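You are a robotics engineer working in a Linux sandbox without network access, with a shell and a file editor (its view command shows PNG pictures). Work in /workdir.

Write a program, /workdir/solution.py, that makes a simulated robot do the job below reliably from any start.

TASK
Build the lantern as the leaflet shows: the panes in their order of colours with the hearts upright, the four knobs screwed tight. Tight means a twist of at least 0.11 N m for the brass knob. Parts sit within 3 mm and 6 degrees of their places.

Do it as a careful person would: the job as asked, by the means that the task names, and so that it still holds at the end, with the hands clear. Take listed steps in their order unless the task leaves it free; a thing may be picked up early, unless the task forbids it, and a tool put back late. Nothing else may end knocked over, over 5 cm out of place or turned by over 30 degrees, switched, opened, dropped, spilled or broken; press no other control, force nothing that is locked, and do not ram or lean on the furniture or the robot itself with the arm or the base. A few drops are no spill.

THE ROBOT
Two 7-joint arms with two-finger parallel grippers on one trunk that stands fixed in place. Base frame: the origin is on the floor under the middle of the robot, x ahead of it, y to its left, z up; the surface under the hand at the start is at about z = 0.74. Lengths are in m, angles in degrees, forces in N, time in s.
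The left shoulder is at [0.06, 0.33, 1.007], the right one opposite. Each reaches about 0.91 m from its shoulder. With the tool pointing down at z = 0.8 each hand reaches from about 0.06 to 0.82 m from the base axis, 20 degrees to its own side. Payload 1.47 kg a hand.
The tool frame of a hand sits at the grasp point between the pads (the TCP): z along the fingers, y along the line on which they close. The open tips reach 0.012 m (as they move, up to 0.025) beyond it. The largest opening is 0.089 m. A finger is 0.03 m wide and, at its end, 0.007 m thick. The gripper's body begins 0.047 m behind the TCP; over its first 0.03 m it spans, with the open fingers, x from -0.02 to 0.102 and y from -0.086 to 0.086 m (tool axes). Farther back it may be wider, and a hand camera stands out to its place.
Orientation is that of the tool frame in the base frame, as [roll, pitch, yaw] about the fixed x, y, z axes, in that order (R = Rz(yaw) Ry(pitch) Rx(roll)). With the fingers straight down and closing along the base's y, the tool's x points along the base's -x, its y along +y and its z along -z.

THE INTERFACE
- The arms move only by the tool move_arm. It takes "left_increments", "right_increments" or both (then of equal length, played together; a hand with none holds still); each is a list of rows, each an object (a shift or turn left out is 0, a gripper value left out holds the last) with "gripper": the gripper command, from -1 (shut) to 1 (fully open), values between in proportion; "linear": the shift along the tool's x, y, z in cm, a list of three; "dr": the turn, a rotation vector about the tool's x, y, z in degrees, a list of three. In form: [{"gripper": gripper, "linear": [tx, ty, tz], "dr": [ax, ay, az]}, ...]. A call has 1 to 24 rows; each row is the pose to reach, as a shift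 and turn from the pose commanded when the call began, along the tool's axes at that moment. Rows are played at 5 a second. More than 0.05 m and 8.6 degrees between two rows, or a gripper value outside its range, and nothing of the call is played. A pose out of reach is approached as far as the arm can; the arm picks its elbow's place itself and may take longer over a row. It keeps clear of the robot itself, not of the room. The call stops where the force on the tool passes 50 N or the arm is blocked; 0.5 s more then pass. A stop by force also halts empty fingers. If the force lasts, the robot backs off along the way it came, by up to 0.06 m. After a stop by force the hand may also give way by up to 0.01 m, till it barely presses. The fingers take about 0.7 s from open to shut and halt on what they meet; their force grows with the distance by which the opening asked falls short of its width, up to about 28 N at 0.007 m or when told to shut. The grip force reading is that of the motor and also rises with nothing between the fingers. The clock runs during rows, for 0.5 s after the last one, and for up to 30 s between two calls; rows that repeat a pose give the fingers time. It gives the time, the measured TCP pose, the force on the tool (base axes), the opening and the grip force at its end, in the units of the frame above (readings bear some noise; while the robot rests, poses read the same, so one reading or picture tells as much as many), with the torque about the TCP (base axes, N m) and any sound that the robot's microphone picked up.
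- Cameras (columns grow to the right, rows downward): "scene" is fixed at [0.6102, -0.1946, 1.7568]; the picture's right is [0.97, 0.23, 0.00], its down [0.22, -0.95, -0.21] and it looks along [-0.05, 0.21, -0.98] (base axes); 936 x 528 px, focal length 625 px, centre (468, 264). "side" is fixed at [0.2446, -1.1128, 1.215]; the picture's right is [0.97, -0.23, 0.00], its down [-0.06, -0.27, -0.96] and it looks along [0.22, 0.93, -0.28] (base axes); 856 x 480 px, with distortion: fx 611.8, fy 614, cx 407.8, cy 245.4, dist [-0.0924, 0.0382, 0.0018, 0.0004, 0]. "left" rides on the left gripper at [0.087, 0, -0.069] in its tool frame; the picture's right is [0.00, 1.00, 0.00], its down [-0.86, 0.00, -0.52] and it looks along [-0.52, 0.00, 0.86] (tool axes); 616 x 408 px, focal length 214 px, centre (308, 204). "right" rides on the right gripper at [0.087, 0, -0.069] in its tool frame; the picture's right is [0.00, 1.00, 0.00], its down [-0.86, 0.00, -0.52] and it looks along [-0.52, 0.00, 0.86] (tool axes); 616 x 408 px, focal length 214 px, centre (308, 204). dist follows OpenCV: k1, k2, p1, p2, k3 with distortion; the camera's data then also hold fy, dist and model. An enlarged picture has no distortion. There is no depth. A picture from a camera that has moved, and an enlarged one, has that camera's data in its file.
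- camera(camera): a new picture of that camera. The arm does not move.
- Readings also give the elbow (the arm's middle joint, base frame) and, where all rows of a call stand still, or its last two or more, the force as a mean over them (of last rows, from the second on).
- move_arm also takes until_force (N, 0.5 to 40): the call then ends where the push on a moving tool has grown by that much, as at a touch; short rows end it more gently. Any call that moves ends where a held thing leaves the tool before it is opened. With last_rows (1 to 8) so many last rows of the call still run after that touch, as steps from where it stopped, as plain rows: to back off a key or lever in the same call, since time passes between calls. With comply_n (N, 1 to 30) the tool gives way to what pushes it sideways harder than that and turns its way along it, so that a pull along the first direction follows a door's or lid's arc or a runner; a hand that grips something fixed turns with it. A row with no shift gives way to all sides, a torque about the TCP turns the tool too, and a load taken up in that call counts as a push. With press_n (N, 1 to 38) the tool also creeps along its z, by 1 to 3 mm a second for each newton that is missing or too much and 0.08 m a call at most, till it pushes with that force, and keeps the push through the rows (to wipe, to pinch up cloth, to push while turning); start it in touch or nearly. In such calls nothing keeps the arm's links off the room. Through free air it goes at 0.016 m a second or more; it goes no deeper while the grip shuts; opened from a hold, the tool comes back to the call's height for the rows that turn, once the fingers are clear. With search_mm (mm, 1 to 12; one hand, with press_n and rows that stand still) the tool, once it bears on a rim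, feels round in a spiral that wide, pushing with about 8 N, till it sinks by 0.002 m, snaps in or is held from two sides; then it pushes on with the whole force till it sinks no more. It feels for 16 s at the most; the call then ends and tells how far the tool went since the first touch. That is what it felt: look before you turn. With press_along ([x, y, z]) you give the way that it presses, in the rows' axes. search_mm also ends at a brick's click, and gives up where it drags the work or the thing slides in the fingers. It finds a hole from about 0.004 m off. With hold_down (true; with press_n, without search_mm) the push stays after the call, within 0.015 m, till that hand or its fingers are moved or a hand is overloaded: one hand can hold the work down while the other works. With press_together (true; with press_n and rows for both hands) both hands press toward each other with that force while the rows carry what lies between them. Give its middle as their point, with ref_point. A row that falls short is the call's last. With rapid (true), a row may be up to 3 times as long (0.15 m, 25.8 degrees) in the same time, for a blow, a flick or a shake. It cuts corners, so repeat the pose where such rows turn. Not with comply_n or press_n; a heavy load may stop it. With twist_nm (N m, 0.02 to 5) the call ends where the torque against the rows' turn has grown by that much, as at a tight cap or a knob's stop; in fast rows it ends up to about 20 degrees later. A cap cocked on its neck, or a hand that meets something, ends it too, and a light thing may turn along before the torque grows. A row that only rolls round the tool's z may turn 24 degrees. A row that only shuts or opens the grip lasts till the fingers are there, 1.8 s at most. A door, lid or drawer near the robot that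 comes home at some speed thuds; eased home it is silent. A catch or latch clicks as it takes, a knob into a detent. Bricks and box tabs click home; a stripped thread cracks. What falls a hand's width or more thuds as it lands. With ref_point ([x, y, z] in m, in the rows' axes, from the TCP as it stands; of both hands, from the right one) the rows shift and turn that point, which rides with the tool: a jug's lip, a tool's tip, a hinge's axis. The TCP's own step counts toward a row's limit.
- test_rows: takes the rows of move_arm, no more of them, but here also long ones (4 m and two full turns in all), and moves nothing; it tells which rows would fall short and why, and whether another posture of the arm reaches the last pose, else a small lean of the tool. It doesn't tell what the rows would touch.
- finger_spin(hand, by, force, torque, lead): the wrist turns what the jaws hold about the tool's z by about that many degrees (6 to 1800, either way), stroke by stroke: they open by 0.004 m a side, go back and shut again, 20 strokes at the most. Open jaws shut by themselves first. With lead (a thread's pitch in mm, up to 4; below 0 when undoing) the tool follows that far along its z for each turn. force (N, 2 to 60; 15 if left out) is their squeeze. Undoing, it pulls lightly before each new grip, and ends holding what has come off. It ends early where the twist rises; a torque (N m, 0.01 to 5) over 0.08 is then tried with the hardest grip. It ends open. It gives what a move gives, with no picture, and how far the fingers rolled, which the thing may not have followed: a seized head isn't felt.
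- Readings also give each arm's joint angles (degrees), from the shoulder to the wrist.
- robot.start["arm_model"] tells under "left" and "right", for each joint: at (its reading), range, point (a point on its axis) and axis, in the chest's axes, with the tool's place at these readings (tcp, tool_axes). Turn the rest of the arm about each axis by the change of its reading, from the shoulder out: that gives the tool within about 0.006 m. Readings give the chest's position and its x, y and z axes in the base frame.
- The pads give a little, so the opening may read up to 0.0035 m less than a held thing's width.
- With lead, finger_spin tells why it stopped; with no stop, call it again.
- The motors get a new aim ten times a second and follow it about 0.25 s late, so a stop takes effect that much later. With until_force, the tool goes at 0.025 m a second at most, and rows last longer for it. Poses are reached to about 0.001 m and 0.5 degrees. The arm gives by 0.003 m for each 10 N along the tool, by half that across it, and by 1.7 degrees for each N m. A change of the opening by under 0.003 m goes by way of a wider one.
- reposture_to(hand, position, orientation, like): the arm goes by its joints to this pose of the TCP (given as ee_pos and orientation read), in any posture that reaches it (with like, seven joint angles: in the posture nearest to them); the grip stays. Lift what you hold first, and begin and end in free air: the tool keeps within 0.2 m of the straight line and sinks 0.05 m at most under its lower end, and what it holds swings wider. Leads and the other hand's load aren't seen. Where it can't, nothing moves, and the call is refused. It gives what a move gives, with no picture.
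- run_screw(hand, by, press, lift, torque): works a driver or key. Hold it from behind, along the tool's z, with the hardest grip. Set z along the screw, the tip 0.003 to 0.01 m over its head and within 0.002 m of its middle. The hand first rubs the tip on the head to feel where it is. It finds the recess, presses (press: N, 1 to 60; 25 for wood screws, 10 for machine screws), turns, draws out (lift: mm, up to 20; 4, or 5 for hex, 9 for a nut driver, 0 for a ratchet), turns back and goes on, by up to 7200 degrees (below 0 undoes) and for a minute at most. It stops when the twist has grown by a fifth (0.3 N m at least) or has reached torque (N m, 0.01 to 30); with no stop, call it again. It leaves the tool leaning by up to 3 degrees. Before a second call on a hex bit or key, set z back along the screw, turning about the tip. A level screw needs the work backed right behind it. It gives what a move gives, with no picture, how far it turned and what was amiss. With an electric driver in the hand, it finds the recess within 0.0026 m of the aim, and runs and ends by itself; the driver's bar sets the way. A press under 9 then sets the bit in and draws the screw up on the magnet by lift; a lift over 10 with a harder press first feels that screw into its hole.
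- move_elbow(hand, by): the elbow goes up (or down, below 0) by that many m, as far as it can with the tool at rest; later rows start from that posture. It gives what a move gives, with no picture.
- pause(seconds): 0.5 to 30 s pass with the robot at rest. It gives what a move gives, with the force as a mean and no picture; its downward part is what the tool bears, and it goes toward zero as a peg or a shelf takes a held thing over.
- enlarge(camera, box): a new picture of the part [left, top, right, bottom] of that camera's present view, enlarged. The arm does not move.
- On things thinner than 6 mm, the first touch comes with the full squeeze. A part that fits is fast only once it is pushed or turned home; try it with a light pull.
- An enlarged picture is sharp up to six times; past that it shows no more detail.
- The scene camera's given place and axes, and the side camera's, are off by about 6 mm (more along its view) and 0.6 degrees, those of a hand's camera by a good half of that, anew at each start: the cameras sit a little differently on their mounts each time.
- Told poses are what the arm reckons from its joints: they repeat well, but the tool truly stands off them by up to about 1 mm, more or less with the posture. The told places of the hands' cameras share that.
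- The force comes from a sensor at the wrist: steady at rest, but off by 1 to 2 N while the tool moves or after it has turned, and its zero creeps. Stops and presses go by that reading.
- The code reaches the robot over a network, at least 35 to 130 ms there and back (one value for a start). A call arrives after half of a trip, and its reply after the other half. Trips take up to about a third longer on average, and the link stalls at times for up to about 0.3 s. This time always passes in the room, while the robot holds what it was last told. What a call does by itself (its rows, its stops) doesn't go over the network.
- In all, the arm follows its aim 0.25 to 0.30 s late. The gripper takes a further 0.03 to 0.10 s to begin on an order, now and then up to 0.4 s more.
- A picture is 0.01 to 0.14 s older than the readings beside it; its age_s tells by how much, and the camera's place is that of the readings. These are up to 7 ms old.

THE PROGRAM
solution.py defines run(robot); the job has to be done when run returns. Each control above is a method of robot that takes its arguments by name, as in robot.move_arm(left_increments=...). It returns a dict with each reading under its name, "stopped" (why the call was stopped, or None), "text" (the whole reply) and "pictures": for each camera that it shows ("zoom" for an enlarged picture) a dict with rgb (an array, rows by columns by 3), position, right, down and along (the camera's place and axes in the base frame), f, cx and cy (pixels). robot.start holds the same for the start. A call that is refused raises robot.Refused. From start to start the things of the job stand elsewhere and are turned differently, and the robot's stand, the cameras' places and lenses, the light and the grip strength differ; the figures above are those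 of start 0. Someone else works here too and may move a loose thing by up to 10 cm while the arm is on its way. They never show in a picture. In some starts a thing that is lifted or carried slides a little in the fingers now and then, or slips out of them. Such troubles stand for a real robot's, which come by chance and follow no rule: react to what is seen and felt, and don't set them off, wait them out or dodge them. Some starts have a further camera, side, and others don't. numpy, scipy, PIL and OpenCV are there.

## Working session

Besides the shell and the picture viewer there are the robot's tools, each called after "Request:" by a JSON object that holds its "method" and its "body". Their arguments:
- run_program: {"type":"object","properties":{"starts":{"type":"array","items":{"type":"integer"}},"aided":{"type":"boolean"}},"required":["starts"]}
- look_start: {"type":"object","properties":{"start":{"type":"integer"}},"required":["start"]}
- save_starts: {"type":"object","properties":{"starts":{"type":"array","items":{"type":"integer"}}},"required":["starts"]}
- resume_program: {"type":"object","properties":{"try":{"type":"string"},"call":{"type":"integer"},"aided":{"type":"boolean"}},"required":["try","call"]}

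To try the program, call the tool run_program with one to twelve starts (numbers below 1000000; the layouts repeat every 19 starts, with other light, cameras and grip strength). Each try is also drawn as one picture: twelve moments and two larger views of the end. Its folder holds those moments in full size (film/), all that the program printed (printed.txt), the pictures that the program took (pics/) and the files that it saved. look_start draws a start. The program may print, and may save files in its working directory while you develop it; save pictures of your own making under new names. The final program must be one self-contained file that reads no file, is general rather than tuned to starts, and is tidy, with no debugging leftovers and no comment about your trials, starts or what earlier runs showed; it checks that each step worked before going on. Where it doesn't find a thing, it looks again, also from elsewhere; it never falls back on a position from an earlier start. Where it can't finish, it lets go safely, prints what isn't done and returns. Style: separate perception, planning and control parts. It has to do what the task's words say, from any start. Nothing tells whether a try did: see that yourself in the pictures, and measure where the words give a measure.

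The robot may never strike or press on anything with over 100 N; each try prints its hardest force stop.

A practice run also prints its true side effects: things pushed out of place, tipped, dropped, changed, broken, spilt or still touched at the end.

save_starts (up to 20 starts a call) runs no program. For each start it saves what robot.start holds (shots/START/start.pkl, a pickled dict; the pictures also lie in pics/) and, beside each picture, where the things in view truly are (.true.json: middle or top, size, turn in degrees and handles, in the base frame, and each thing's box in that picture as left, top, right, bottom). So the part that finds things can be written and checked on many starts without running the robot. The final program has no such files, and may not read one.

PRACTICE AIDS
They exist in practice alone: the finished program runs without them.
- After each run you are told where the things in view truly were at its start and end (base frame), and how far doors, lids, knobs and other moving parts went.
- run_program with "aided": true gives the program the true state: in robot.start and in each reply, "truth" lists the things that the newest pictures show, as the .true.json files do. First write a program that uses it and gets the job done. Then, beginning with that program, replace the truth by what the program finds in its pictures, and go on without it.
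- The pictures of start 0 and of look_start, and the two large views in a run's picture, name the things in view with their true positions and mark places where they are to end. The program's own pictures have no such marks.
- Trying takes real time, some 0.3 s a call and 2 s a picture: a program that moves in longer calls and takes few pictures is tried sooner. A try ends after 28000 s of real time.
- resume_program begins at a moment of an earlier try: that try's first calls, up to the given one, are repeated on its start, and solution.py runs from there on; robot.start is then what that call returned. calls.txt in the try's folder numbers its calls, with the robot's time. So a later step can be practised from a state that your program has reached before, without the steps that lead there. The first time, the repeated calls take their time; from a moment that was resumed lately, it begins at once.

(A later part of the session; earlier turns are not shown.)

View /workdir/v/a.png

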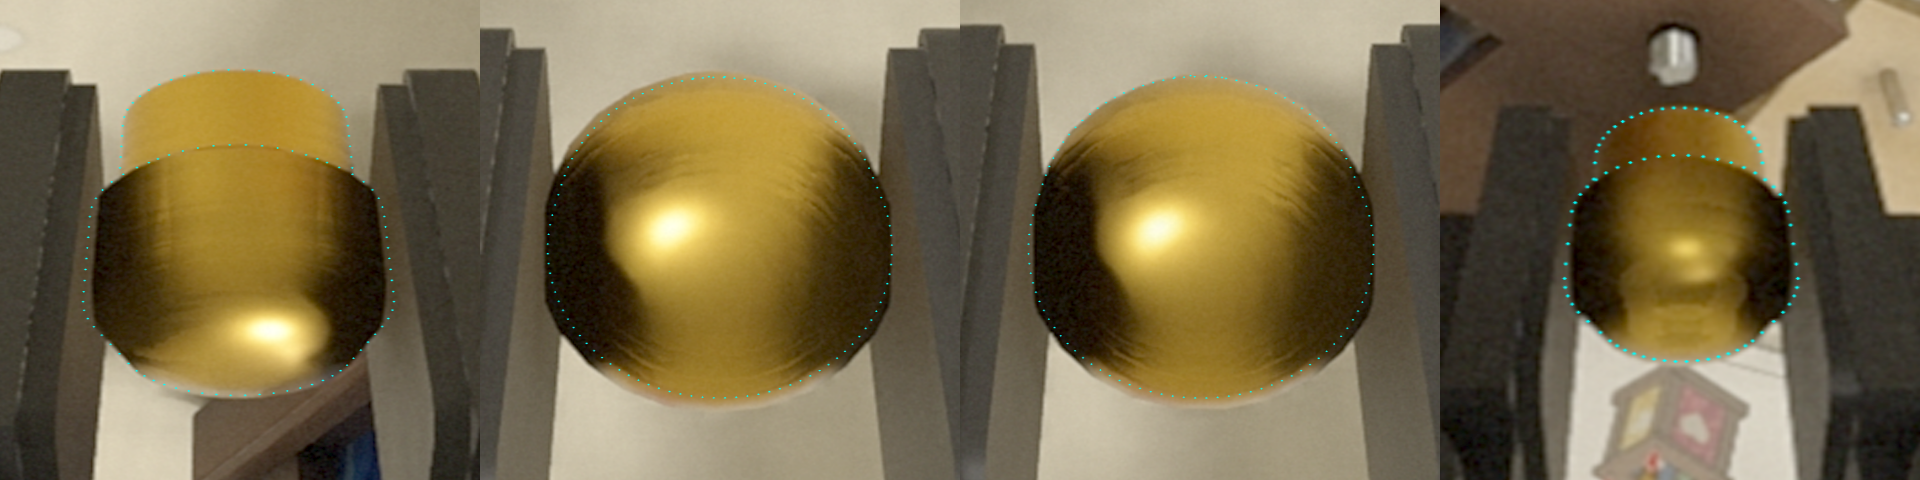

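```bash
cd /workdir; cat src/10_models.py src/30_arm.py
```

```text
# ======================================================================================================================
# Models of the parts and of the gripper
# ======================================================================================================================

BASE_HALF, BASE_FLOOR, RING_RADIUS, RING_TOP = 61 * MM, 18 * MM, 24 * MM, 23.5 * MM
ROD_OFFSET, ROD_TOP = 45 * MM, 133 * MM
POST_WIDTH, POST_HEIGHT = 20 * MM, 100 * MM
PANE_WIDTH, PANE_THICKNESS, PANE_HEIGHT = 77 * MM, 5 * MM, 99 * MM
ROOF_WINDOW, ROOF_THICKNESS = 30 * MM, 8 * MM
KNOB_WIDTH, KNOB_HEIGHT = 22 * MM, 26 * MM
LIGHT_WIDTH = 37.5 * MM
LEAFLET_SLOPE = 59
PEG_OFFSET = 30 * MM
PAD_GIVE = 3 * MM


def rectangle(half_x, half_y):
    return [(half_x, half_y), (-half_x, half_y), (-half_x, -half_y), (half_x, -half_y)]


def circle(centre, radius, corners):
    angles = np.arange(corners) * 2 * math.pi / corners
    return np.asarray(centre) + radius * np.column_stack([np.cos(angles), np.sin(angles)])


def box_corners(low, high):
    return np.array(list(itertools.product(*zip(low, high))), float)


class Shape:
    """What a thing looks like, in its own frame with z up from its foot. The builders take millimetres.

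    edges: straight edges and chords of rims; rounds: convex turned pieces, whose outline depends on the view;
    blocks: boxes that make up its square pieces; core: points inside it that show its colour, the tint;
    gloss: how far an edge is trusted that lacks the tint, as on a face that mirrors its surroundings.
    """

    def __init__(self, name, tint, symmetry, foot=0.0, gloss=0.0):
        self.name, self.tint, self.symmetry, self.foot, self.gloss = name, tint, symmetry, foot * MM, gloss
        self.edges, self.rounds, self.blocks, self.core = [], [], [], np.zeros((0, 3))

    def rim(self, corners, *heights):
        for z in heights:
            points = [np.array([x, y, z]) * MM for x, y in corners]
            self.edges += zip(points, points[1:] + points[:1])
        return self

    def prism(self, corners, low, high):
        self.edges += [(np.array([x, y, low]) * MM, np.array([x, y, high]) * MM) for x, y in corners]
        return self.rim(corners, low, high)

    def block(self, low, high):
        self.blocks.append((np.array(low) * MM, np.array(high) * MM))
        return self

    def frame(self, outer, inner, low, high):
        for near, far in ((-outer, -inner), (inner, outer)):
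            self.block((near, -outer, low), (far, outer, high)).block((-outer, near, low), (outer, far, high))
        return self

    def turned(self, profile, centre=(0, 0), tinted=True):
        rings = [np.column_stack([circle(centre, radius, 48), np.full(48, z)]) for radius, z in profile]
        self.rounds.append((np.vstack(rings) * MM, tinted))
        return self

    def filled(self, places, heights):
        self.core = np.vstack([self.core, np.array([(x, y, z) for x, y in places for z in heights]) * MM])
        return self

    @cached_property
    def bulk(self):
        """Boxes that hold all of it."""
        return self.blocks + [(points.min(0), points.max(0)) for points, _ in self.rounds]

    @cached_property
    def points(self):
        """Points that span it."""
        return np.vstack([box_corners(*block) for block in self.blocks] + [points for points, _ in self.rounds])

    @cached_property
    def corners(self):
        return box_corners(self.points.min(0), self.points.max(0))


def base_shape():
    shape = Shape("base", "wood", 90).prism(rectangle(61, 61), 3, 21).rim(rectangle(56, 56), 21)
    shape.block((-61, -61, 2), (61, 61, 18)).frame(61, 56, 2, 21)
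    shape.rim(circle((0, 0), 24, 48), 23.5).rim(circle((0, 0), 20, 48), 23.5)
    for rod in rectangle(45, 45):
        shape.turned([(2.2, 18), (2.2, 125), (2.4, 131.8), (1.6, 133)], rod, tinted=False)
    return shape.filled([*circle((0, 0), 8, 12), *circle((0, 0), 36, 12), *circle((0, 0), 53, 12)], [18])


def post_shape():
    """The grooves face +x and +y."""
    section = [(10, 10), (3, 10), (3, 6), (-3, 6), (-3, 10), (-10, 10), (-10, -10), (10, -10), (10, -3), (6, -3),
               (6, 3), (10, 3)]
    shape = Shape("post", "wood", 360, foot=12).prism(section, 0, 100).rim(circle((0, 0), 3, 16), 0, 100)
    for low, high in (((-10, -10), (6, 6)), ((-10, -10), (10, -3)), ((-10, -10), (-3, 10)), ((3, 3), (10, 10))):
        shape.block((*low, 0), (*high, 100))
    return shape.filled(rectangle(6.5, 6.5), range(20, 101, 20))


def notches_shape():
    """Only the mouths of a post's grooves in its top, which tell how it is turned."""
    shape = post_shape()
    shape.edges = [(np.array([*first, 100]) * MM, np.array([*second, 100]) * MM)
                   for notch in ([(3, 10), (3, 6), (-3, 6), (-3, 10)], [(10, 3), (6, 3), (6, -3), (10, -3)])
                   for first, second in zip(notch, notch[1:])]
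    return shape


def plain_shape(like, half_x, half_y, height):
    """A post or a pane as a mere box, which looks the same however it has fallen."""
    shape = Shape(like.name, like.tint, 180, gloss=like.gloss).prism(rectangle(half_x, half_y), 0, height)
    shape.block((-half_x, -half_y, 0), (half_x, half_y, height))
    if like.gloss:
        return shape.filled([(x, 0) for x in np.linspace(2 - half_x, half_x - 2, 4)], [1, 25, height - 25, height - 1])
    return shape.filled([(-0.7 * half_x, 0), (0.7 * half_x, 0)], np.linspace(8, height - 8, 6))


def full_stand_shape():
    """The four posts on their stand."""
    shape = Shape("posts", "wood", 90)
    for x, y in rectangle(30, 30):
        shape.prism([(x + dx, y + dy) for dx, dy in rectangle(10, 10)], 12, 112)
        shape.block((x - 10, y - 10, 12), (x + 10, y + 10, 112)).filled([(x, y)], [40, 75, 110])
    return shape


def stand_shape():
    shape = Shape("post stand", None, 90).block((-50, -50, 0), (50, 50, 12))
    for x, y in rectangle(30, 30):
        shape.block((x - 3, y - 3, 12), (x + 3, y + 3, 34))
    return shape


def pane_shape(colour):
    shape = Shape(f"{colour} pane", colour, 180, foot=10, gloss=0.5).prism(rectangle(38.5, 2.5), 0, 99)
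    return shape.block((-38.5, -2.5, 0), (38.5, 2.5, 99)).filled([(x, 0) for x in range(-33, 34, 11)], [85, 92, 98])


def roof_shape():
    shape = Shape("roof frame", "wood", 90, foot=20).frame(61, 30, 0, 8)
    shape.prism(rectangle(61, 61), 0, 8).prism(rectangle(30, 30), 0, 8)
    for hole in rectangle(45, 45):
        shape.rim(circle(hole, 3.25, 12), 8)
    return shape.filled([*circle((0, 0), 50, 12), *rectangle(55, 55), *rectangle(36, 36)], [8])


def knob_shape():
    shape = Shape("knob", "brass", 0).turned([(9, 0), (9, 9)]).turned([(9, 9), (11, 11), (11, 20), (8, 24.3), (4, 26)])
    shape.turned([(8.8, 0)], tinted=False).turned([(2.9, -0.1)], tinted=False)
    return shape.filled(circle((0, 0), 7, 8), [12, 20])


def light_shape():
    shape = Shape("tea light", "white", 0).turned([(19, 0), (19, 18), (18, 19.5)], tinted=False)
    shape.turned([(3, 20), (4.5, 26), (1, 38)], tinted=False).turned([(18.8, 0)], tinted=False)
    return shape.filled(circle((0, 0), 14, 16), [19])


def leaflet_shape():
    """The sheet with its ruled panels; x runs up the sheet from the middle of its lower edge."""
    shape = Shape("leaflet", "white", 360, foot=5).block((-2, -211, -60), (298, 211, 0))
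    for low, high, right, left in ((-2, 298, -211, 211), (5, 266.5, -201.5, 201.5), (92, 179.5, -201.5, 201.5),
                                   (92, 266.5, -101, 101), (5, 92, -51.5, 101), (9, 78, -161, -92)):
        shape.rim([(low, right), (high, right), (high, left), (low, left)], 0)
    return shape.filled(list(itertools.product((20, 110, 195), (-190, -80, -10, 90, 190))), [0])


BASE, POST, ROOF, KNOB, LIGHT = base_shape(), post_shape(), roof_shape(), knob_shape(), light_shape()
NOTCHES, FULL_STAND, LEAFLET = notches_shape(), full_stand_shape(), leaflet_shape()
PANES = {colour: pane_shape(colour) for colour in ("blue", "green", "yellow", "red")}
PLAIN = {POST: plain_shape(POST, 10, 10, 100), **{pane: plain_shape(pane, 38.5, 2.5, 99) for pane in PANES.values()}}
STAND = stand_shape()
RACK = Shape("pane rack", None, 180).block((-30, -85, 0), (30, 85, 28))
REST = Shape("roof rest", None, 90).block((-50, -50, 0), (50, 50, 20))


def tip_reach(opening):
    """How far the fingertips stand beyond the TCP: the fingers swing on links 55 mm long."""
    return math.sqrt(0.055 ** 2 - (opening / 2 - 0.009) ** 2) - 0.030


def gripper_shape(opening):
    """The gripper in the tool frame: fingers, their links, the body, the wrist and the box on its back."""
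    shape = Shape("gripper", None, 360)
    tip, inner = tip_reach(opening) / MM, opening / 2 / MM
    for half_x, near, far, low, high in ((15, inner, inner + 7, tip - 11, tip), (16, inner, inner + 15, tip - 40, tip - 10),
                                         (16, inner, inner + 22, tip - 55, tip - 36), (9, inner, inner + 52, -85, tip - 46)):
        shape.block((-half_x, near, low), (half_x, far, high)).block((-half_x, -far, low), (half_x, -near, high))
    shape.block((-28, -53, -80), (28, 53, -46)).block((-34, -53, -115), (34, 53, -80))
    shape.block((-39, -53, -170), (39, 53, -115)).block((-50, -53, -290), (50, 53, -170))
    return shape.block((-62, -18, -128), (-30, 18, -84))


HAND_CAMERA = Shape("hand camera", None, 360).block((70, -17, -110), (115, 17, -66)).block((30, -8, -135), (75, 8, -95))


class Thing:
    """A shape at a pose, with how well the pictures bear that out (0 to 1)."""

    def __init__(self, shape, pose, support=0.0):
        self.shape, self.pose, self.support = shape, pose, support

    @property
    def corners(self):
        return apply(self.pose, self.shape.corners)

    @property
    def middle(self):
        return self.corners.mean(0)

    @property
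    def heights(self):
        return apply(self.pose, self.shape.points)[:, 2]

    @property
    def stands(self):
        return tilt_of(self.pose) < (4 if self.shape is ROOF else 8)

    def carried(self, motion):
        return Thing(self.shape, motion @ self.pose, self.support)

    def flipped(self):
        """A post, a pane or the roof frame end over end, filling the same space."""
        axis = unit(np.array([1.0, self.shape is POST, 0]))
        return Thing(self.shape, self.pose @ rigid((0, 0, self.shape.corners[-1, 2]), 180 * axis), self.support)


def hand_at(tool, opening):
    return [Thing(gripper_shape(opening), tool), Thing(HAND_CAMERA, tool)]


def lowest_of(things):
    return min(thing.heights.min() for thing in things)
# ======================================================================================================================
# Planning: what the arms can reach
# ======================================================================================================================

SHOULDERS = {"left": np.array([0.06, 0.33, 1.007]), "right": np.array([0.06, -0.33, 1.007])}
HANDEDNESS = {"left": 1, "right": -1}
UPPER_ARM, FOREARM, WRIST_OFFSET, WRIST_TO_TCP = 0.2977, 0.3512, 0.076, 0.2468
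UPPER_ARM_KINK, FOREARM_KINK = 10.16, 12.75


def azimuth(side, position):
    return bearing(np.asarray(position)[:2] - SHOULDERS[side][:2])


def wrist_roll(side, pose):
    """The last joint's angle for a pose with the fingers about down: zero with the camera facing away."""
    return wrap(yaw_of(pose) - azimuth(side, pose[:3, 3]))


def reach_margin(side, pose):
    """How much farther the arm could stretch its wrist than this tool pose needs."""
    to_flange = apply(pose, (0, 0, -WRIST_TO_TCP)) - SHOULDERS[side]
    along = to_flange @ pose[:3, 2]
    across = np.linalg.norm(to_flange - along * pose[:3, 2])
    return UPPER_ARM + FOREARM - math.hypot(along, across - WRIST_OFFSET)


def plain_posture(side, pose):
    """The joint angles that reach a pose with the fingers down and the elbow straight up."""
    offset = pose[:3, 3] - SHOULDERS[side]
    out, up = math.hypot(offset[0], offset[1]) - WRIST_OFFSET, offset[2] + WRIST_TO_TCP
    span = min(math.hypot(out, up), UPPER_ARM + FOREARM - MM)
    at_shoulder = math.acos((UPPER_ARM ** 2 + span ** 2 - FOREARM ** 2) / (2 * UPPER_ARM * span))
    at_elbow = math.acos((UPPER_ARM ** 2 + FOREARM ** 2 - span ** 2) / (2 * UPPER_ARM * FOREARM))
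    shoulder = 90 - math.degrees(math.atan2(up, out) + at_shoulder) - UPPER_ARM_KINK
    elbow = 180 - math.degrees(at_elbow) + UPPER_ARM_KINK + FOREARM_KINK
    sign = HANDEDNESS[side]
    return [-sign * azimuth(side, pose[:3, 3]), shoulder, 0.0, elbow, 0.0, 180 - shoulder - elbow,
            sign * wrist_roll(side, pose)]


def parking_pose(side):
    """Beside the robot, out of the other hand's way and out of the scene camera's view of the table."""
    sign = HANDEDNESS[side]
    return tool_down((0.32, sign * 0.50, 1.06), sign * 150)


def reach_radius(z):
    """How far from its shoulder a hand reaches at that height with the fingers down."""
    return math.sqrt((UPPER_ARM + FOREARM) ** 2 - (z + WRIST_TO_TCP - SHOULDERS["left"][2]) ** 2) + WRIST_OFFSET


def within_reach(side, pose, margin=4 * MM):
    """The pose, drawn toward the shoulder as far as the arm needs."""
    inward = -toward(azimuth(side, pose[:3, 3]))
    for _ in range(4):
        pose = moved(pose, inward * max(0.0, margin - reach_margin(side, pose)))
    return pose
```

```bash
cd /workdir; cat src/20_perception.py
```

```text
# ======================================================================================================================
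# Perception: fitting the models' edges to pictures
# ======================================================================================================================

DIRECTIONS = 8


def ramp(values, zero, one):
    return np.clip((values - zero) / (one - zero), 0, 1)


# How much a pixel looks like each material, from its log ratios red/green and green/blue (both zero for the table)
# and its brightness (about one for the table).
TINTS = {
    "wood": lambda rg, gb, lit: (np.maximum(ramp(rg, 0.1, 0.21), ramp(rg - gb, 0.04, 0.11) * ramp(rg, 0.02, 0.08))
                                 * ramp(rg - gb, 0.5, 0.3) * ramp(gb, 0.7, 0.5) * ramp(lit, 0.72, 0.52)),
    "brass": lambda rg, gb, lit: np.maximum(ramp(gb, 0.4, 0.7) * ramp(rg, 0.05, 0.16),
                                            ramp(gb, 0.08, 0.15) * ramp(abs(rg), 0.12, 0.07) * ramp(lit, 1.06, 1.14)),
    "yellow": lambda rg, gb, lit: ramp(gb - rg, 0.2, 0.4) * ramp(rg, -0.08, -0.01) * ramp(rg, 0.36, 0.24),
    "red": lambda rg, gb, lit: ramp(rg - gb, 0.2, 0.4) * ramp(rg, 0.1, 0.25),
    "green": lambda rg, gb, lit: ramp(rg, -0.04, -0.15) * ramp(gb - 0.4 * rg, -0.06, 0.03),
    "blue": lambda rg, gb, lit: ramp(rg, -0.03, -0.12) * ramp(gb, -0.15, -0.3),
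    "white": lambda rg, gb, lit: ramp(gb, 0.0, -0.04) * ramp(gb, -0.25, -0.17) * ramp(abs(rg), 0.15, 0.09) * ramp(lit, 0.4, 0.6),
    "table": lambda rg, gb, lit: ramp(abs(gb - 0.03), 0.15, 0.1) * ramp(abs(rg), 0.11, 0.07) * ramp(lit, 0.25, 0.4),
}


def told_pose(picture):
    pose = rigid(picture["position"])
    axes = np.column_stack([picture["right"], picture["down"], picture["along"]])
    pose[:3, :3] = Rotation.from_matrix(axes).as_matrix()
    return pose


class View:
    """A picture with its camera's pose. white is the table's colour in it; screens are things that block the view."""

    def __init__(self, picture, pose, white=None, screens=(), cache=None):
        self.picture, self.pose, self.screens = picture, pose, list(screens)
        self.rgb = np.ascontiguousarray(picture["rgb"], np.uint8)
        self.size = np.array(self.rgb.shape[1::-1])
        self.focal, self.centre = picture["f"], np.array([picture["cx"], picture["cy"]]) - 0.5
        self.white = self.table_colour() if white is None else white
        self.cache = {} if cache is None else cache

    def remounted(self, change):
        """The same picture, with the camera moved by that pose in its own frame."""
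        return View(self.picture, self.pose @ change, self.white, self.screens, self.cache)

    def without(self, things, table):
        """The same picture, blind to the colours of those things and of what lies around the table's outline."""
        mask = np.zeros(self.rgb.shape[:2], np.uint8)
        places = table_places(table, 10 * MM) + (0, 0, TABLE_Z)
        pixels = np.clip(self.project(places[depth_inside(table, places) > 0]), -self.size, 2 * self.size)
        cv2.fillConvexPoly(mask, hull_of(pixels).astype(np.int32), 1)
        for thing in things:
            for low, high in thing.shape.bulk:
                pixels = self.project(apply(thing.pose, box_corners(low - 2 * MM, high + 2 * MM)))
                cv2.fillConvexPoly(mask, hull_of(pixels).astype(np.int32), 0)
        cache = {"tints": {name: self.tint(name) * mask for name in TINTS}, "soft": self.soft, "edges": self.edges}
        return View(self.picture, self.pose, self.white, self.screens, cache)

    @property
    def eye(self):
        return self.pose[:3, 3]

    def project(self, points):
        local = (points - self.eye) @ self.pose[:3, :3]
        return local[..., :2] / np.maximum(local[..., 2:], 0.01) * self.focal + self.centre

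    def pixel_size(self, point):
        return max((point - self.eye) @ self.pose[:3, 2], 0.01) / self.focal

    def shows(self, pixels, border=3):
        return ((pixels >= border) & (pixels < self.size - 1 - border)).all(-1)

    def read(self, image, pixels):
        index = np.clip(np.rint(pixels).astype(np.int32), 0, self.size - 1)
        return image[index[..., 1], index[..., 0]]

    def table_colour(self):
        """The cast of the bright pixels on the table in front of the robot."""
        pixels = self.project(level_grid((0.56, 0.05), (0.12, 0.3), 5 * MM, TABLE_Z))
        colours = self.read(cv2.blur(self.rgb, (3, 3)), pixels[self.shows(pixels)]).astype(float) + 1
        if len(colours) < 50:
            return np.ones(3)
        colours = colours[colours.sum(1) > 0.7 * np.percentile(colours.sum(1), 80)]
        unclipped = colours[colours.max(1) < 250]
        colours = unclipped if len(unclipped) > 50 else colours
        return np.median(colours / colours[:, 1:2], axis=0)

    def cached(self, key, make):
        if key not in self.cache:
            self.cache[key] = make()
        return self.cache[key]

    def tint(self, name):
        """How much each pixel looks like that material, from 0 to 255."""
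        def make():
            colour = cv2.GaussianBlur(self.rgb / self.white.astype(np.float32), (0, 0), 1.0) + 8
            bright, strips = np.float32(np.percentile(colour[::4, ::4, 1], 90)), []
            for red, green, blue in map(cv2.split, np.array_split(colour, 16)):
                ratios = np.log(red / green), np.log(green / blue), green / bright
                strips.append(np.array([255 * rule(*ratios) for rule in TINTS.values()], np.uint8))
            return dict(zip(TINTS, np.concatenate(strips, axis=1)))
        return self.cached("tints", make)[name]

    def tint_at(self, name, pixels):
        return self.read(self.tint(name), pixels) / 255

    def colour_match(self, shape, pixels):
        """How well those pixels of a shape's core, listed along the last axis but one, show its tint."""
        return self.tint_at(shape.tint, pixels).mean(-1) / (1 - shape.gloss)

    def toned(self, curve):
        image = cv2.LUT(self.rgb, curve(np.arange(256, dtype=np.float32)))
        return cv2.GaussianBlur(image, (0, 0), 0.8, image)

    @property
    def soft(self):
        return self.cached("soft", lambda: self.toned(lambda level: np.sqrt(level + 5)))

    @property
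    def light(self):
        """The picture in linear light, where a blurred edge stays in its true place."""
        return self.cached("light", lambda: self.toned(lambda level: (level / 16) ** 2.2))

    @property
    def edges(self):
        """Thinned edge strength (0 to 255), the edge normals' angle, and the least slope that counts as an edge."""
        def make():
            slope, angle = steepest(self.soft)
            floor = max(0.1, 2.5 * float(np.median(slope[::3, ::3])))
            strength = 255 * ramp(slope, 0.7 * floor, 2.5 * floor) * crests(slope, angle)
            return strength.astype(np.uint8), (np.degrees(angle) % 180 + 0.5).astype(np.uint8), floor
        return self.cached("edges", make)

    def edge_layers(self, slack):
        """For each direction, how strong an edge of that direction lies within about slack pixels."""
        if self.cache.get("slack") != slack:
            strength, angle, _ = self.edges
            layers = self.cached("layers", lambda: np.zeros((*angle.shape, DIRECTIONS), np.uint8))
            for index in range(DIRECTIONS):
                share = ramp(np.abs(wrap(np.arange(256) - index * 180 / DIRECTIONS, 180)), 24, 15)
                aligned = cv2.multiply(strength, cv2.LUT(angle, (255 * share).astype(np.uint8)), scale=1 / 255)
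                layers[..., index] = spread(aligned, slack)
            self.cache["slack"] = slack
        return self.cache["layers"]


def steepest(image):
    """The slope of a colour image and the angle in which it is steepest."""
    even = odd = 0
    for channel in range(3):
        across, down = (cv2.Sobel(image[..., channel], -1, *order, scale=1 / 8) for order in ((1, 0), (0, 1)))
        even += across ** 2 - down ** 2
        odd += 2 * across * down
    return np.sqrt(np.hypot(even, odd)), np.arctan2(odd, even) / 2


def crests(slope, angle):
    rows, columns = np.indices(slope.shape, dtype=np.float32, sparse=True)
    ahead, behind = (cv2.remap(slope, columns + way * np.cos(angle), rows + way * np.sin(angle), cv2.INTER_LINEAR)
                     for way in (1, -1))
    return (slope >= ahead) & (slope >= behind)


def spread(image, slack):
    wide = cv2.dilate(image, cv2.getStructuringElement(cv2.MORPH_ELLIPSE, (2 * slack + 1,) * 2))
    return cv2.GaussianBlur(wide, (0, 0), 0.5 * slack)


def level_grid(centre, half, step, z=0.0):
    xs, ys = (np.arange(-math.ceil(extent / step), math.ceil(extent / step) + 1) * step for extent in half)
    return np.stack(np.meshgrid(centre[0] + xs, centre[1] + ys, [z], indexing="ij"), -1).reshape(-1, 3)


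def behind_boxes(points, eye, boxes, margin):
    """Which points the boxes, grown by the margin, hide from the eye."""
    rays = eye - points
    rays[np.abs(rays) < 1e-9] = 1e-9
    hidden = np.zeros(len(points), bool)
    for low, high in boxes:
        first, second = (low - margin - points) / rays, (high + margin - points) / rays
        enter, leave = np.minimum(first, second).max(1), np.maximum(first, second).min(1)
        hidden |= (leave > np.maximum(enter, 0)) & (enter < 1)
    return hidden


def hidden_by(view, points, things):
    hidden = np.zeros(len(points), bool)
    for thing in things:
        into = inverse(thing.pose)
        hidden |= behind_boxes(apply(into, points), apply(into, view.eye), thing.shape.bulk, 0.4 * MM)
    return hidden


class Outline:
    """Points along those edges of a thing that a view shows, in the thing's frame, with their normals in the picture."""

    def __init__(self, view, thing, others=(), spacing=4.0):
        shape, eye = thing.shape, apply(inverse(thing.pose), view.eye)
        project = lambda points: view.project(apply(thing.pose, points))
        pieces = [(np.array(shape.edges).reshape(-1, 2, 3), True, math.inf)]
        hulls = []
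        for points, tinted in shape.rounds:
            pixels = project(points).astype(np.float32)
            order = cv2.convexHull(pixels, returnPoints=False)[:, 0]
            distance = np.linalg.norm(points.mean(0) - eye)
            pieces.append((np.stack([points[order], points[np.roll(order, -1)]], 1), tinted, distance))
            hulls.append((pixels[order], distance))
        ends = np.vstack([piece[0] for piece in pieces])
        tinted, distance = (np.concatenate([np.full(len(piece[0]), piece[k]) for piece in pieces]) for k in (1, 2))

        drawn = project(ends[:, 1]) - project(ends[:, 0])
        lengths = np.linalg.norm(drawn, axis=1) / spacing
        counts = np.clip(np.rint(lengths), 1, 80).astype(int)
        edge = np.repeat(np.arange(len(ends)), counts)
        share = (np.arange(len(edge)) - (np.cumsum(counts) - counts)[edge] + 0.5) / counts[edge]
        points = ends[edge, 0] + share[:, None] * (ends[edge, 1] - ends[edge, 0])
        weights, pixels = np.minimum(lengths / counts, 1.5)[edge], project(points)

        seen = ~behind_boxes(points, eye, shape.blocks, -0.05 * MM)
        for hull, hull_distance in hulls:
            sides, offsets = np.roll(hull, -1, 0) - hull, pixels[:, None] - hull
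            inside = (sides[:, 0] * offsets[..., 1] - sides[:, 1] * offsets[..., 0] > 0).all(1)
            seen &= ~(inside & (distance[edge] > hull_distance))
        whole = weights[seen].sum()
        seen &= view.shows(pixels)
        blockers = [other for other in [*others, *view.screens] if other is not thing]
        seen[seen] = ~hidden_by(view, apply(thing.pose, points[seen]), blockers)

        self.points, self.pixels, self.weights, self.tinted = points[seen], pixels[seen], weights[seen], tinted[edge][seen]
        self.normals = unit(drawn[edge][seen])[:, ::-1] * (1, -1)
        self.share_seen = self.weights.sum() / max(whole, 1e-9)


def trace(view, outline, shape, reach):
    """Look across each outline point for an edge: its offset in pixels and how far it is to be trusted (0 to 1)."""
    if not len(outline.points):
        return np.zeros(0), np.zeros(0)
    steps = np.arange(-math.ceil(reach) - 3, math.ceil(reach) + 3.1, 0.5)
    lines = outline.pixels[:, None] + outline.normals[:, None] * steps[:, None]
    along = outline.normals[:, None, ::-1] * (1, -1)

    def sample(image):
        return sum(cv2.remap(image, (lines + shift * along).astype(np.float32), None, cv2.INTER_CUBIC,
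                             borderMode=cv2.BORDER_REPLICATE) / 3 for shift in (-1.5, 0, 1.5))

    slope, rise = (np.linalg.norm(np.roll(colour, -1, 1) - np.roll(colour, 1, 1), axis=2)
                   for colour in (sample(view.soft), sample(view.light)))
    before, after, own = np.roll(rise, 1, 1), np.roll(rise, -1, 1), sample(view.tint(shape.tint)) / 255
    inner, outer = np.roll(own, 5, 1), np.roll(own, -5, 1)
    gate = ramp(np.maximum(inner, outer), -0.2, 0.6) * (0.7 + 0.3 * np.minimum(np.abs(inner - outer), 1))
    gate = np.where(outline.tinted[:, None], np.maximum(gate, shape.gloss), 0.8)
    floor = view.edges[2]
    trust = (rise >= before) * (rise > after) * ramp(slope, 0.6 * floor, 1.8 * floor) * gate
    trust *= (0.6 + 0.4 * slope / (slope + 0.7)) * (np.abs(steps) <= reach)
    best = (np.arange(len(lines)), (trust * np.exp(-(steps / reach) ** 2)).argmax(1))
    bend = np.minimum(before[best] - 2 * rise[best] + after[best], -1e-6)
    return steps[best[1]] + np.clip(0.25 * (before[best] - after[best]) / bend, -0.3, 0.3), trust[best]


def adjust(stage, spreads, others=(), reach=3 * MM):
    """Find the values for which the things lie on the edges in their views.

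    stage(values) gives the views and the things; spreads are the values' likely sizes, zero for a fixed one.
    """
    spreads = np.asarray(spreads, float)
    free = np.flatnonzero(spreads)
    basis, state = np.diag(spreads)[free], np.zeros(len(free))
    for shrink in (1, 0.7, 0.45, 0.3, 0.15, 0):
        views, things = stage(state @ basis)
        marks = []
        for (v, view), (t, thing) in itertools.product(enumerate(views), enumerate(things)):
            pixel = view.pixel_size(thing.middle)
            width = min(max(shrink * reach / pixel, 0.5 * MM / pixel, 2.0), 40)
            outline = Outline(view, thing, [*things, *others])
            offsets, trust = trace(view, outline, thing.shape, width)
            noise = 3 * math.hypot(0.3, 0.1 * MM / pixel)
            marks.append((v, t, outline, offsets, trust ** 2 * outline.weights / noise ** 2, np.full(len(trust), width / 3)))

        def misses(at):
            views, things = stage(at @ basis)
            return np.concatenate([
                ((views[v].project(apply(things[t].pose, line.points)) - line.pixels) * line.normals).sum(1) - offsets
                for v, t, line, offsets, _, _ in marks])

        miss = misses(state)
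        slopes = np.column_stack([(misses(state + 0.01 * axis) - miss) / 0.01 for axis in np.eye(len(free))])
        weights, scale = (np.concatenate([mark[k] for mark in marks]) for k in (4, 5))
        change = np.zeros(len(free))
        for softness in (3, 2, 1, 1, 1):
            weighted = slopes.T * weights / (1 + ((miss + slopes @ change) / (softness * scale)) ** 2) ** 2
            change = -np.linalg.solve(weighted @ slopes + np.eye(len(free)), weighted @ miss + state)
        state = state + change
    return state @ basis


def support(view, thing, others=()):
    """How well the view bears the thing out, by its edges and its colour: 0 to 1."""
    outline = Outline(view, thing, others)
    core = apply(thing.pose, thing.shape.core)
    blockers = [other for other in [*others, *view.screens] if other is not thing]
    core = view.project(core[~hidden_by(view, core, blockers)])
    core = core[view.shows(core)]
    if outline.weights.sum() < 4:
        return 0.0
    _, trust = trace(view, outline, thing.shape, max(1.5, 0.5 * MM / view.pixel_size(thing.middle)))
    colour = view.colour_match(thing.shape, core) if len(core) else 0.5
    edges = np.average(ramp(trust, 0.1, 0.55), weights=outline.weights)
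    return float(edges * ramp(colour, 0.05, 0.5) * ramp(outline.share_seen, 0.05, 0.3))


def fit(views, things, spreads, others=(), frame=None, reach=3 * MM):
    """Move the things as one onto their edges. The spreads are shifts and turns along the frame's axes."""
    frame = upright(*things[0].pose[:3, 3]) if frame is None else frame
    back = inverse(frame)

    def stage(values):
        motion = frame @ rigid(values[:3], values[3:]) @ back
        return views, [thing.carried(motion) for thing in things]

    fitted = stage(adjust(stage, spreads, others, reach))[1]
    for thing in fitted:
        thing.support = max(support(view, thing, [*fitted, *others]) for view in views)
    return fitted


def resting(shape, height=0.5 * MM, tilt=0.0):
    """Spreads for a thing that stands or lies on something level."""
    return 10 * MM, 10 * MM, height, tilt, tilt, 10 if shape.symmetry else 0


def standing(shape, yaws=None):
    """The poses over the origin in which the thing stands upright where it is kept."""
    if yaws is None:
        radius = np.linalg.norm(shape.corners[0, :2])
        yaws = np.arange(0, shape.symmetry or 1, 15 if radius < 0.02 else 5)
    return [upright(0, 0, TABLE_Z + shape.foot, yaw) for yaw in yaws]


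def search(view, shape, stances, places, step, others=(), keep=4, spreads=None):
    """Try each stance at each place, a grid of that step. Returns the best few things, fitted, the best first."""
    core, hits = shape.core[::max(1, len(shape.core) // 12)], []
    middle = np.mean([apply(stance, core).mean(0) for stance in stances], axis=0)
    places = places[view.shows(view.project(places + middle))]
    places = places[~hidden_by(view, places + middle, others)]
    if not len(places):
        return []
    pixel = view.pixel_size(places.mean(0) + middle)
    slack = int(np.clip(round(0.8 * step / pixel), 1, 16))
    layers, gate = view.edge_layers(slack), spread(view.tint(shape.tint), slack + 2)
    cells = np.unique(np.floor(places / (0.12 * pixel * view.focal)), axis=0, return_inverse=True)[1].ravel()
    spacing = max(4.0, np.linalg.norm(np.ptp(shape.corners, axis=0)) / pixel / 25)
    for stance in stances:
        colour = view.colour_match(shape, view.project(places[:, None] + apply(stance, core)))
        for cell in np.unique(cells[colour > 0.3]):
            chosen = (cells == cell) & (colour > 0.3)
            outline = Outline(view, Thing(shape, moved(stance, places[chosen].mean(0))), others, spacing)
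            if outline.share_seen < 0.2:
                continue
            pixels = view.project(places[chosen][:, None] + apply(stance, outline.points))
            index = np.clip(np.rint(pixels).astype(np.int32), 0, view.size - 1)
            angles = np.arctan2(outline.normals[:, 1], outline.normals[:, 0])
            found = layers[index[..., 1], index[..., 0], np.rint(angles * DIRECTIONS / math.pi).astype(int) % DIRECTIONS]
            found = found * np.where(outline.tinted, 0.3 + 0.7 / 255 * gate[index[..., 1], index[..., 0]], 1)
            scores = found @ outline.weights / outline.weights.sum() * ramp(colour[chosen], 0, 0.7)
            hits += [(scores[k], moved(stance, places[chosen][k])) for k in np.argsort(-scores)[:4 * keep]]

    picked = []
    for _, pose in sorted(hits, key=lambda hit: -hit[0])[:1500]:
        if len(picked) < keep and not any(alike(shape, pose, other, 2.5 * step) for other in picked):
            picked.append(pose)
    spreads = resting(shape) if spreads is None else spreads
    things = [fit([view], [Thing(shape, pose)], spreads, others, reach=1.3 * step)[0] for pose in picked]
    return sorted(things, key=lambda thing: -thing.support)


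def search_closely(view, things, others, spreads):
    """Search again on a fine grid around the best two, since the fit of a thin thing is easily caught aside."""
    found = list(things)
    for thing in things[:2]:
        step, stance = max(1.5 * view.pixel_size(thing.middle), 0.8 * MM), moved(thing.pose, (*-thing.pose[:2, 3], 0))
        found += search(view, thing.shape, [stance], places_near(thing.pose, 25 * MM, step), step, others, 3, spreads)
    return sorted(found, key=lambda thing: -thing.support)


def alike(shape, first, second, distance):
    if apart(first, second) > distance:
        return False
    change = first[:3, :3].T @ second[:3, :3]
    return change[2, 2] > 0.9 and (not shape.symmetry or abs(wrap(bearing(change[:, 0]), shape.symmetry)) < 25)


def distinct(things, least_support, gap):
    """The well supported things that keep that gap from better ones."""
    kept = []
    for thing in things:
        if thing.support >= least_support and all(np.linalg.norm(thing.middle - k.middle) > gap for k in kept):
            kept.append(thing)
    return kept
```

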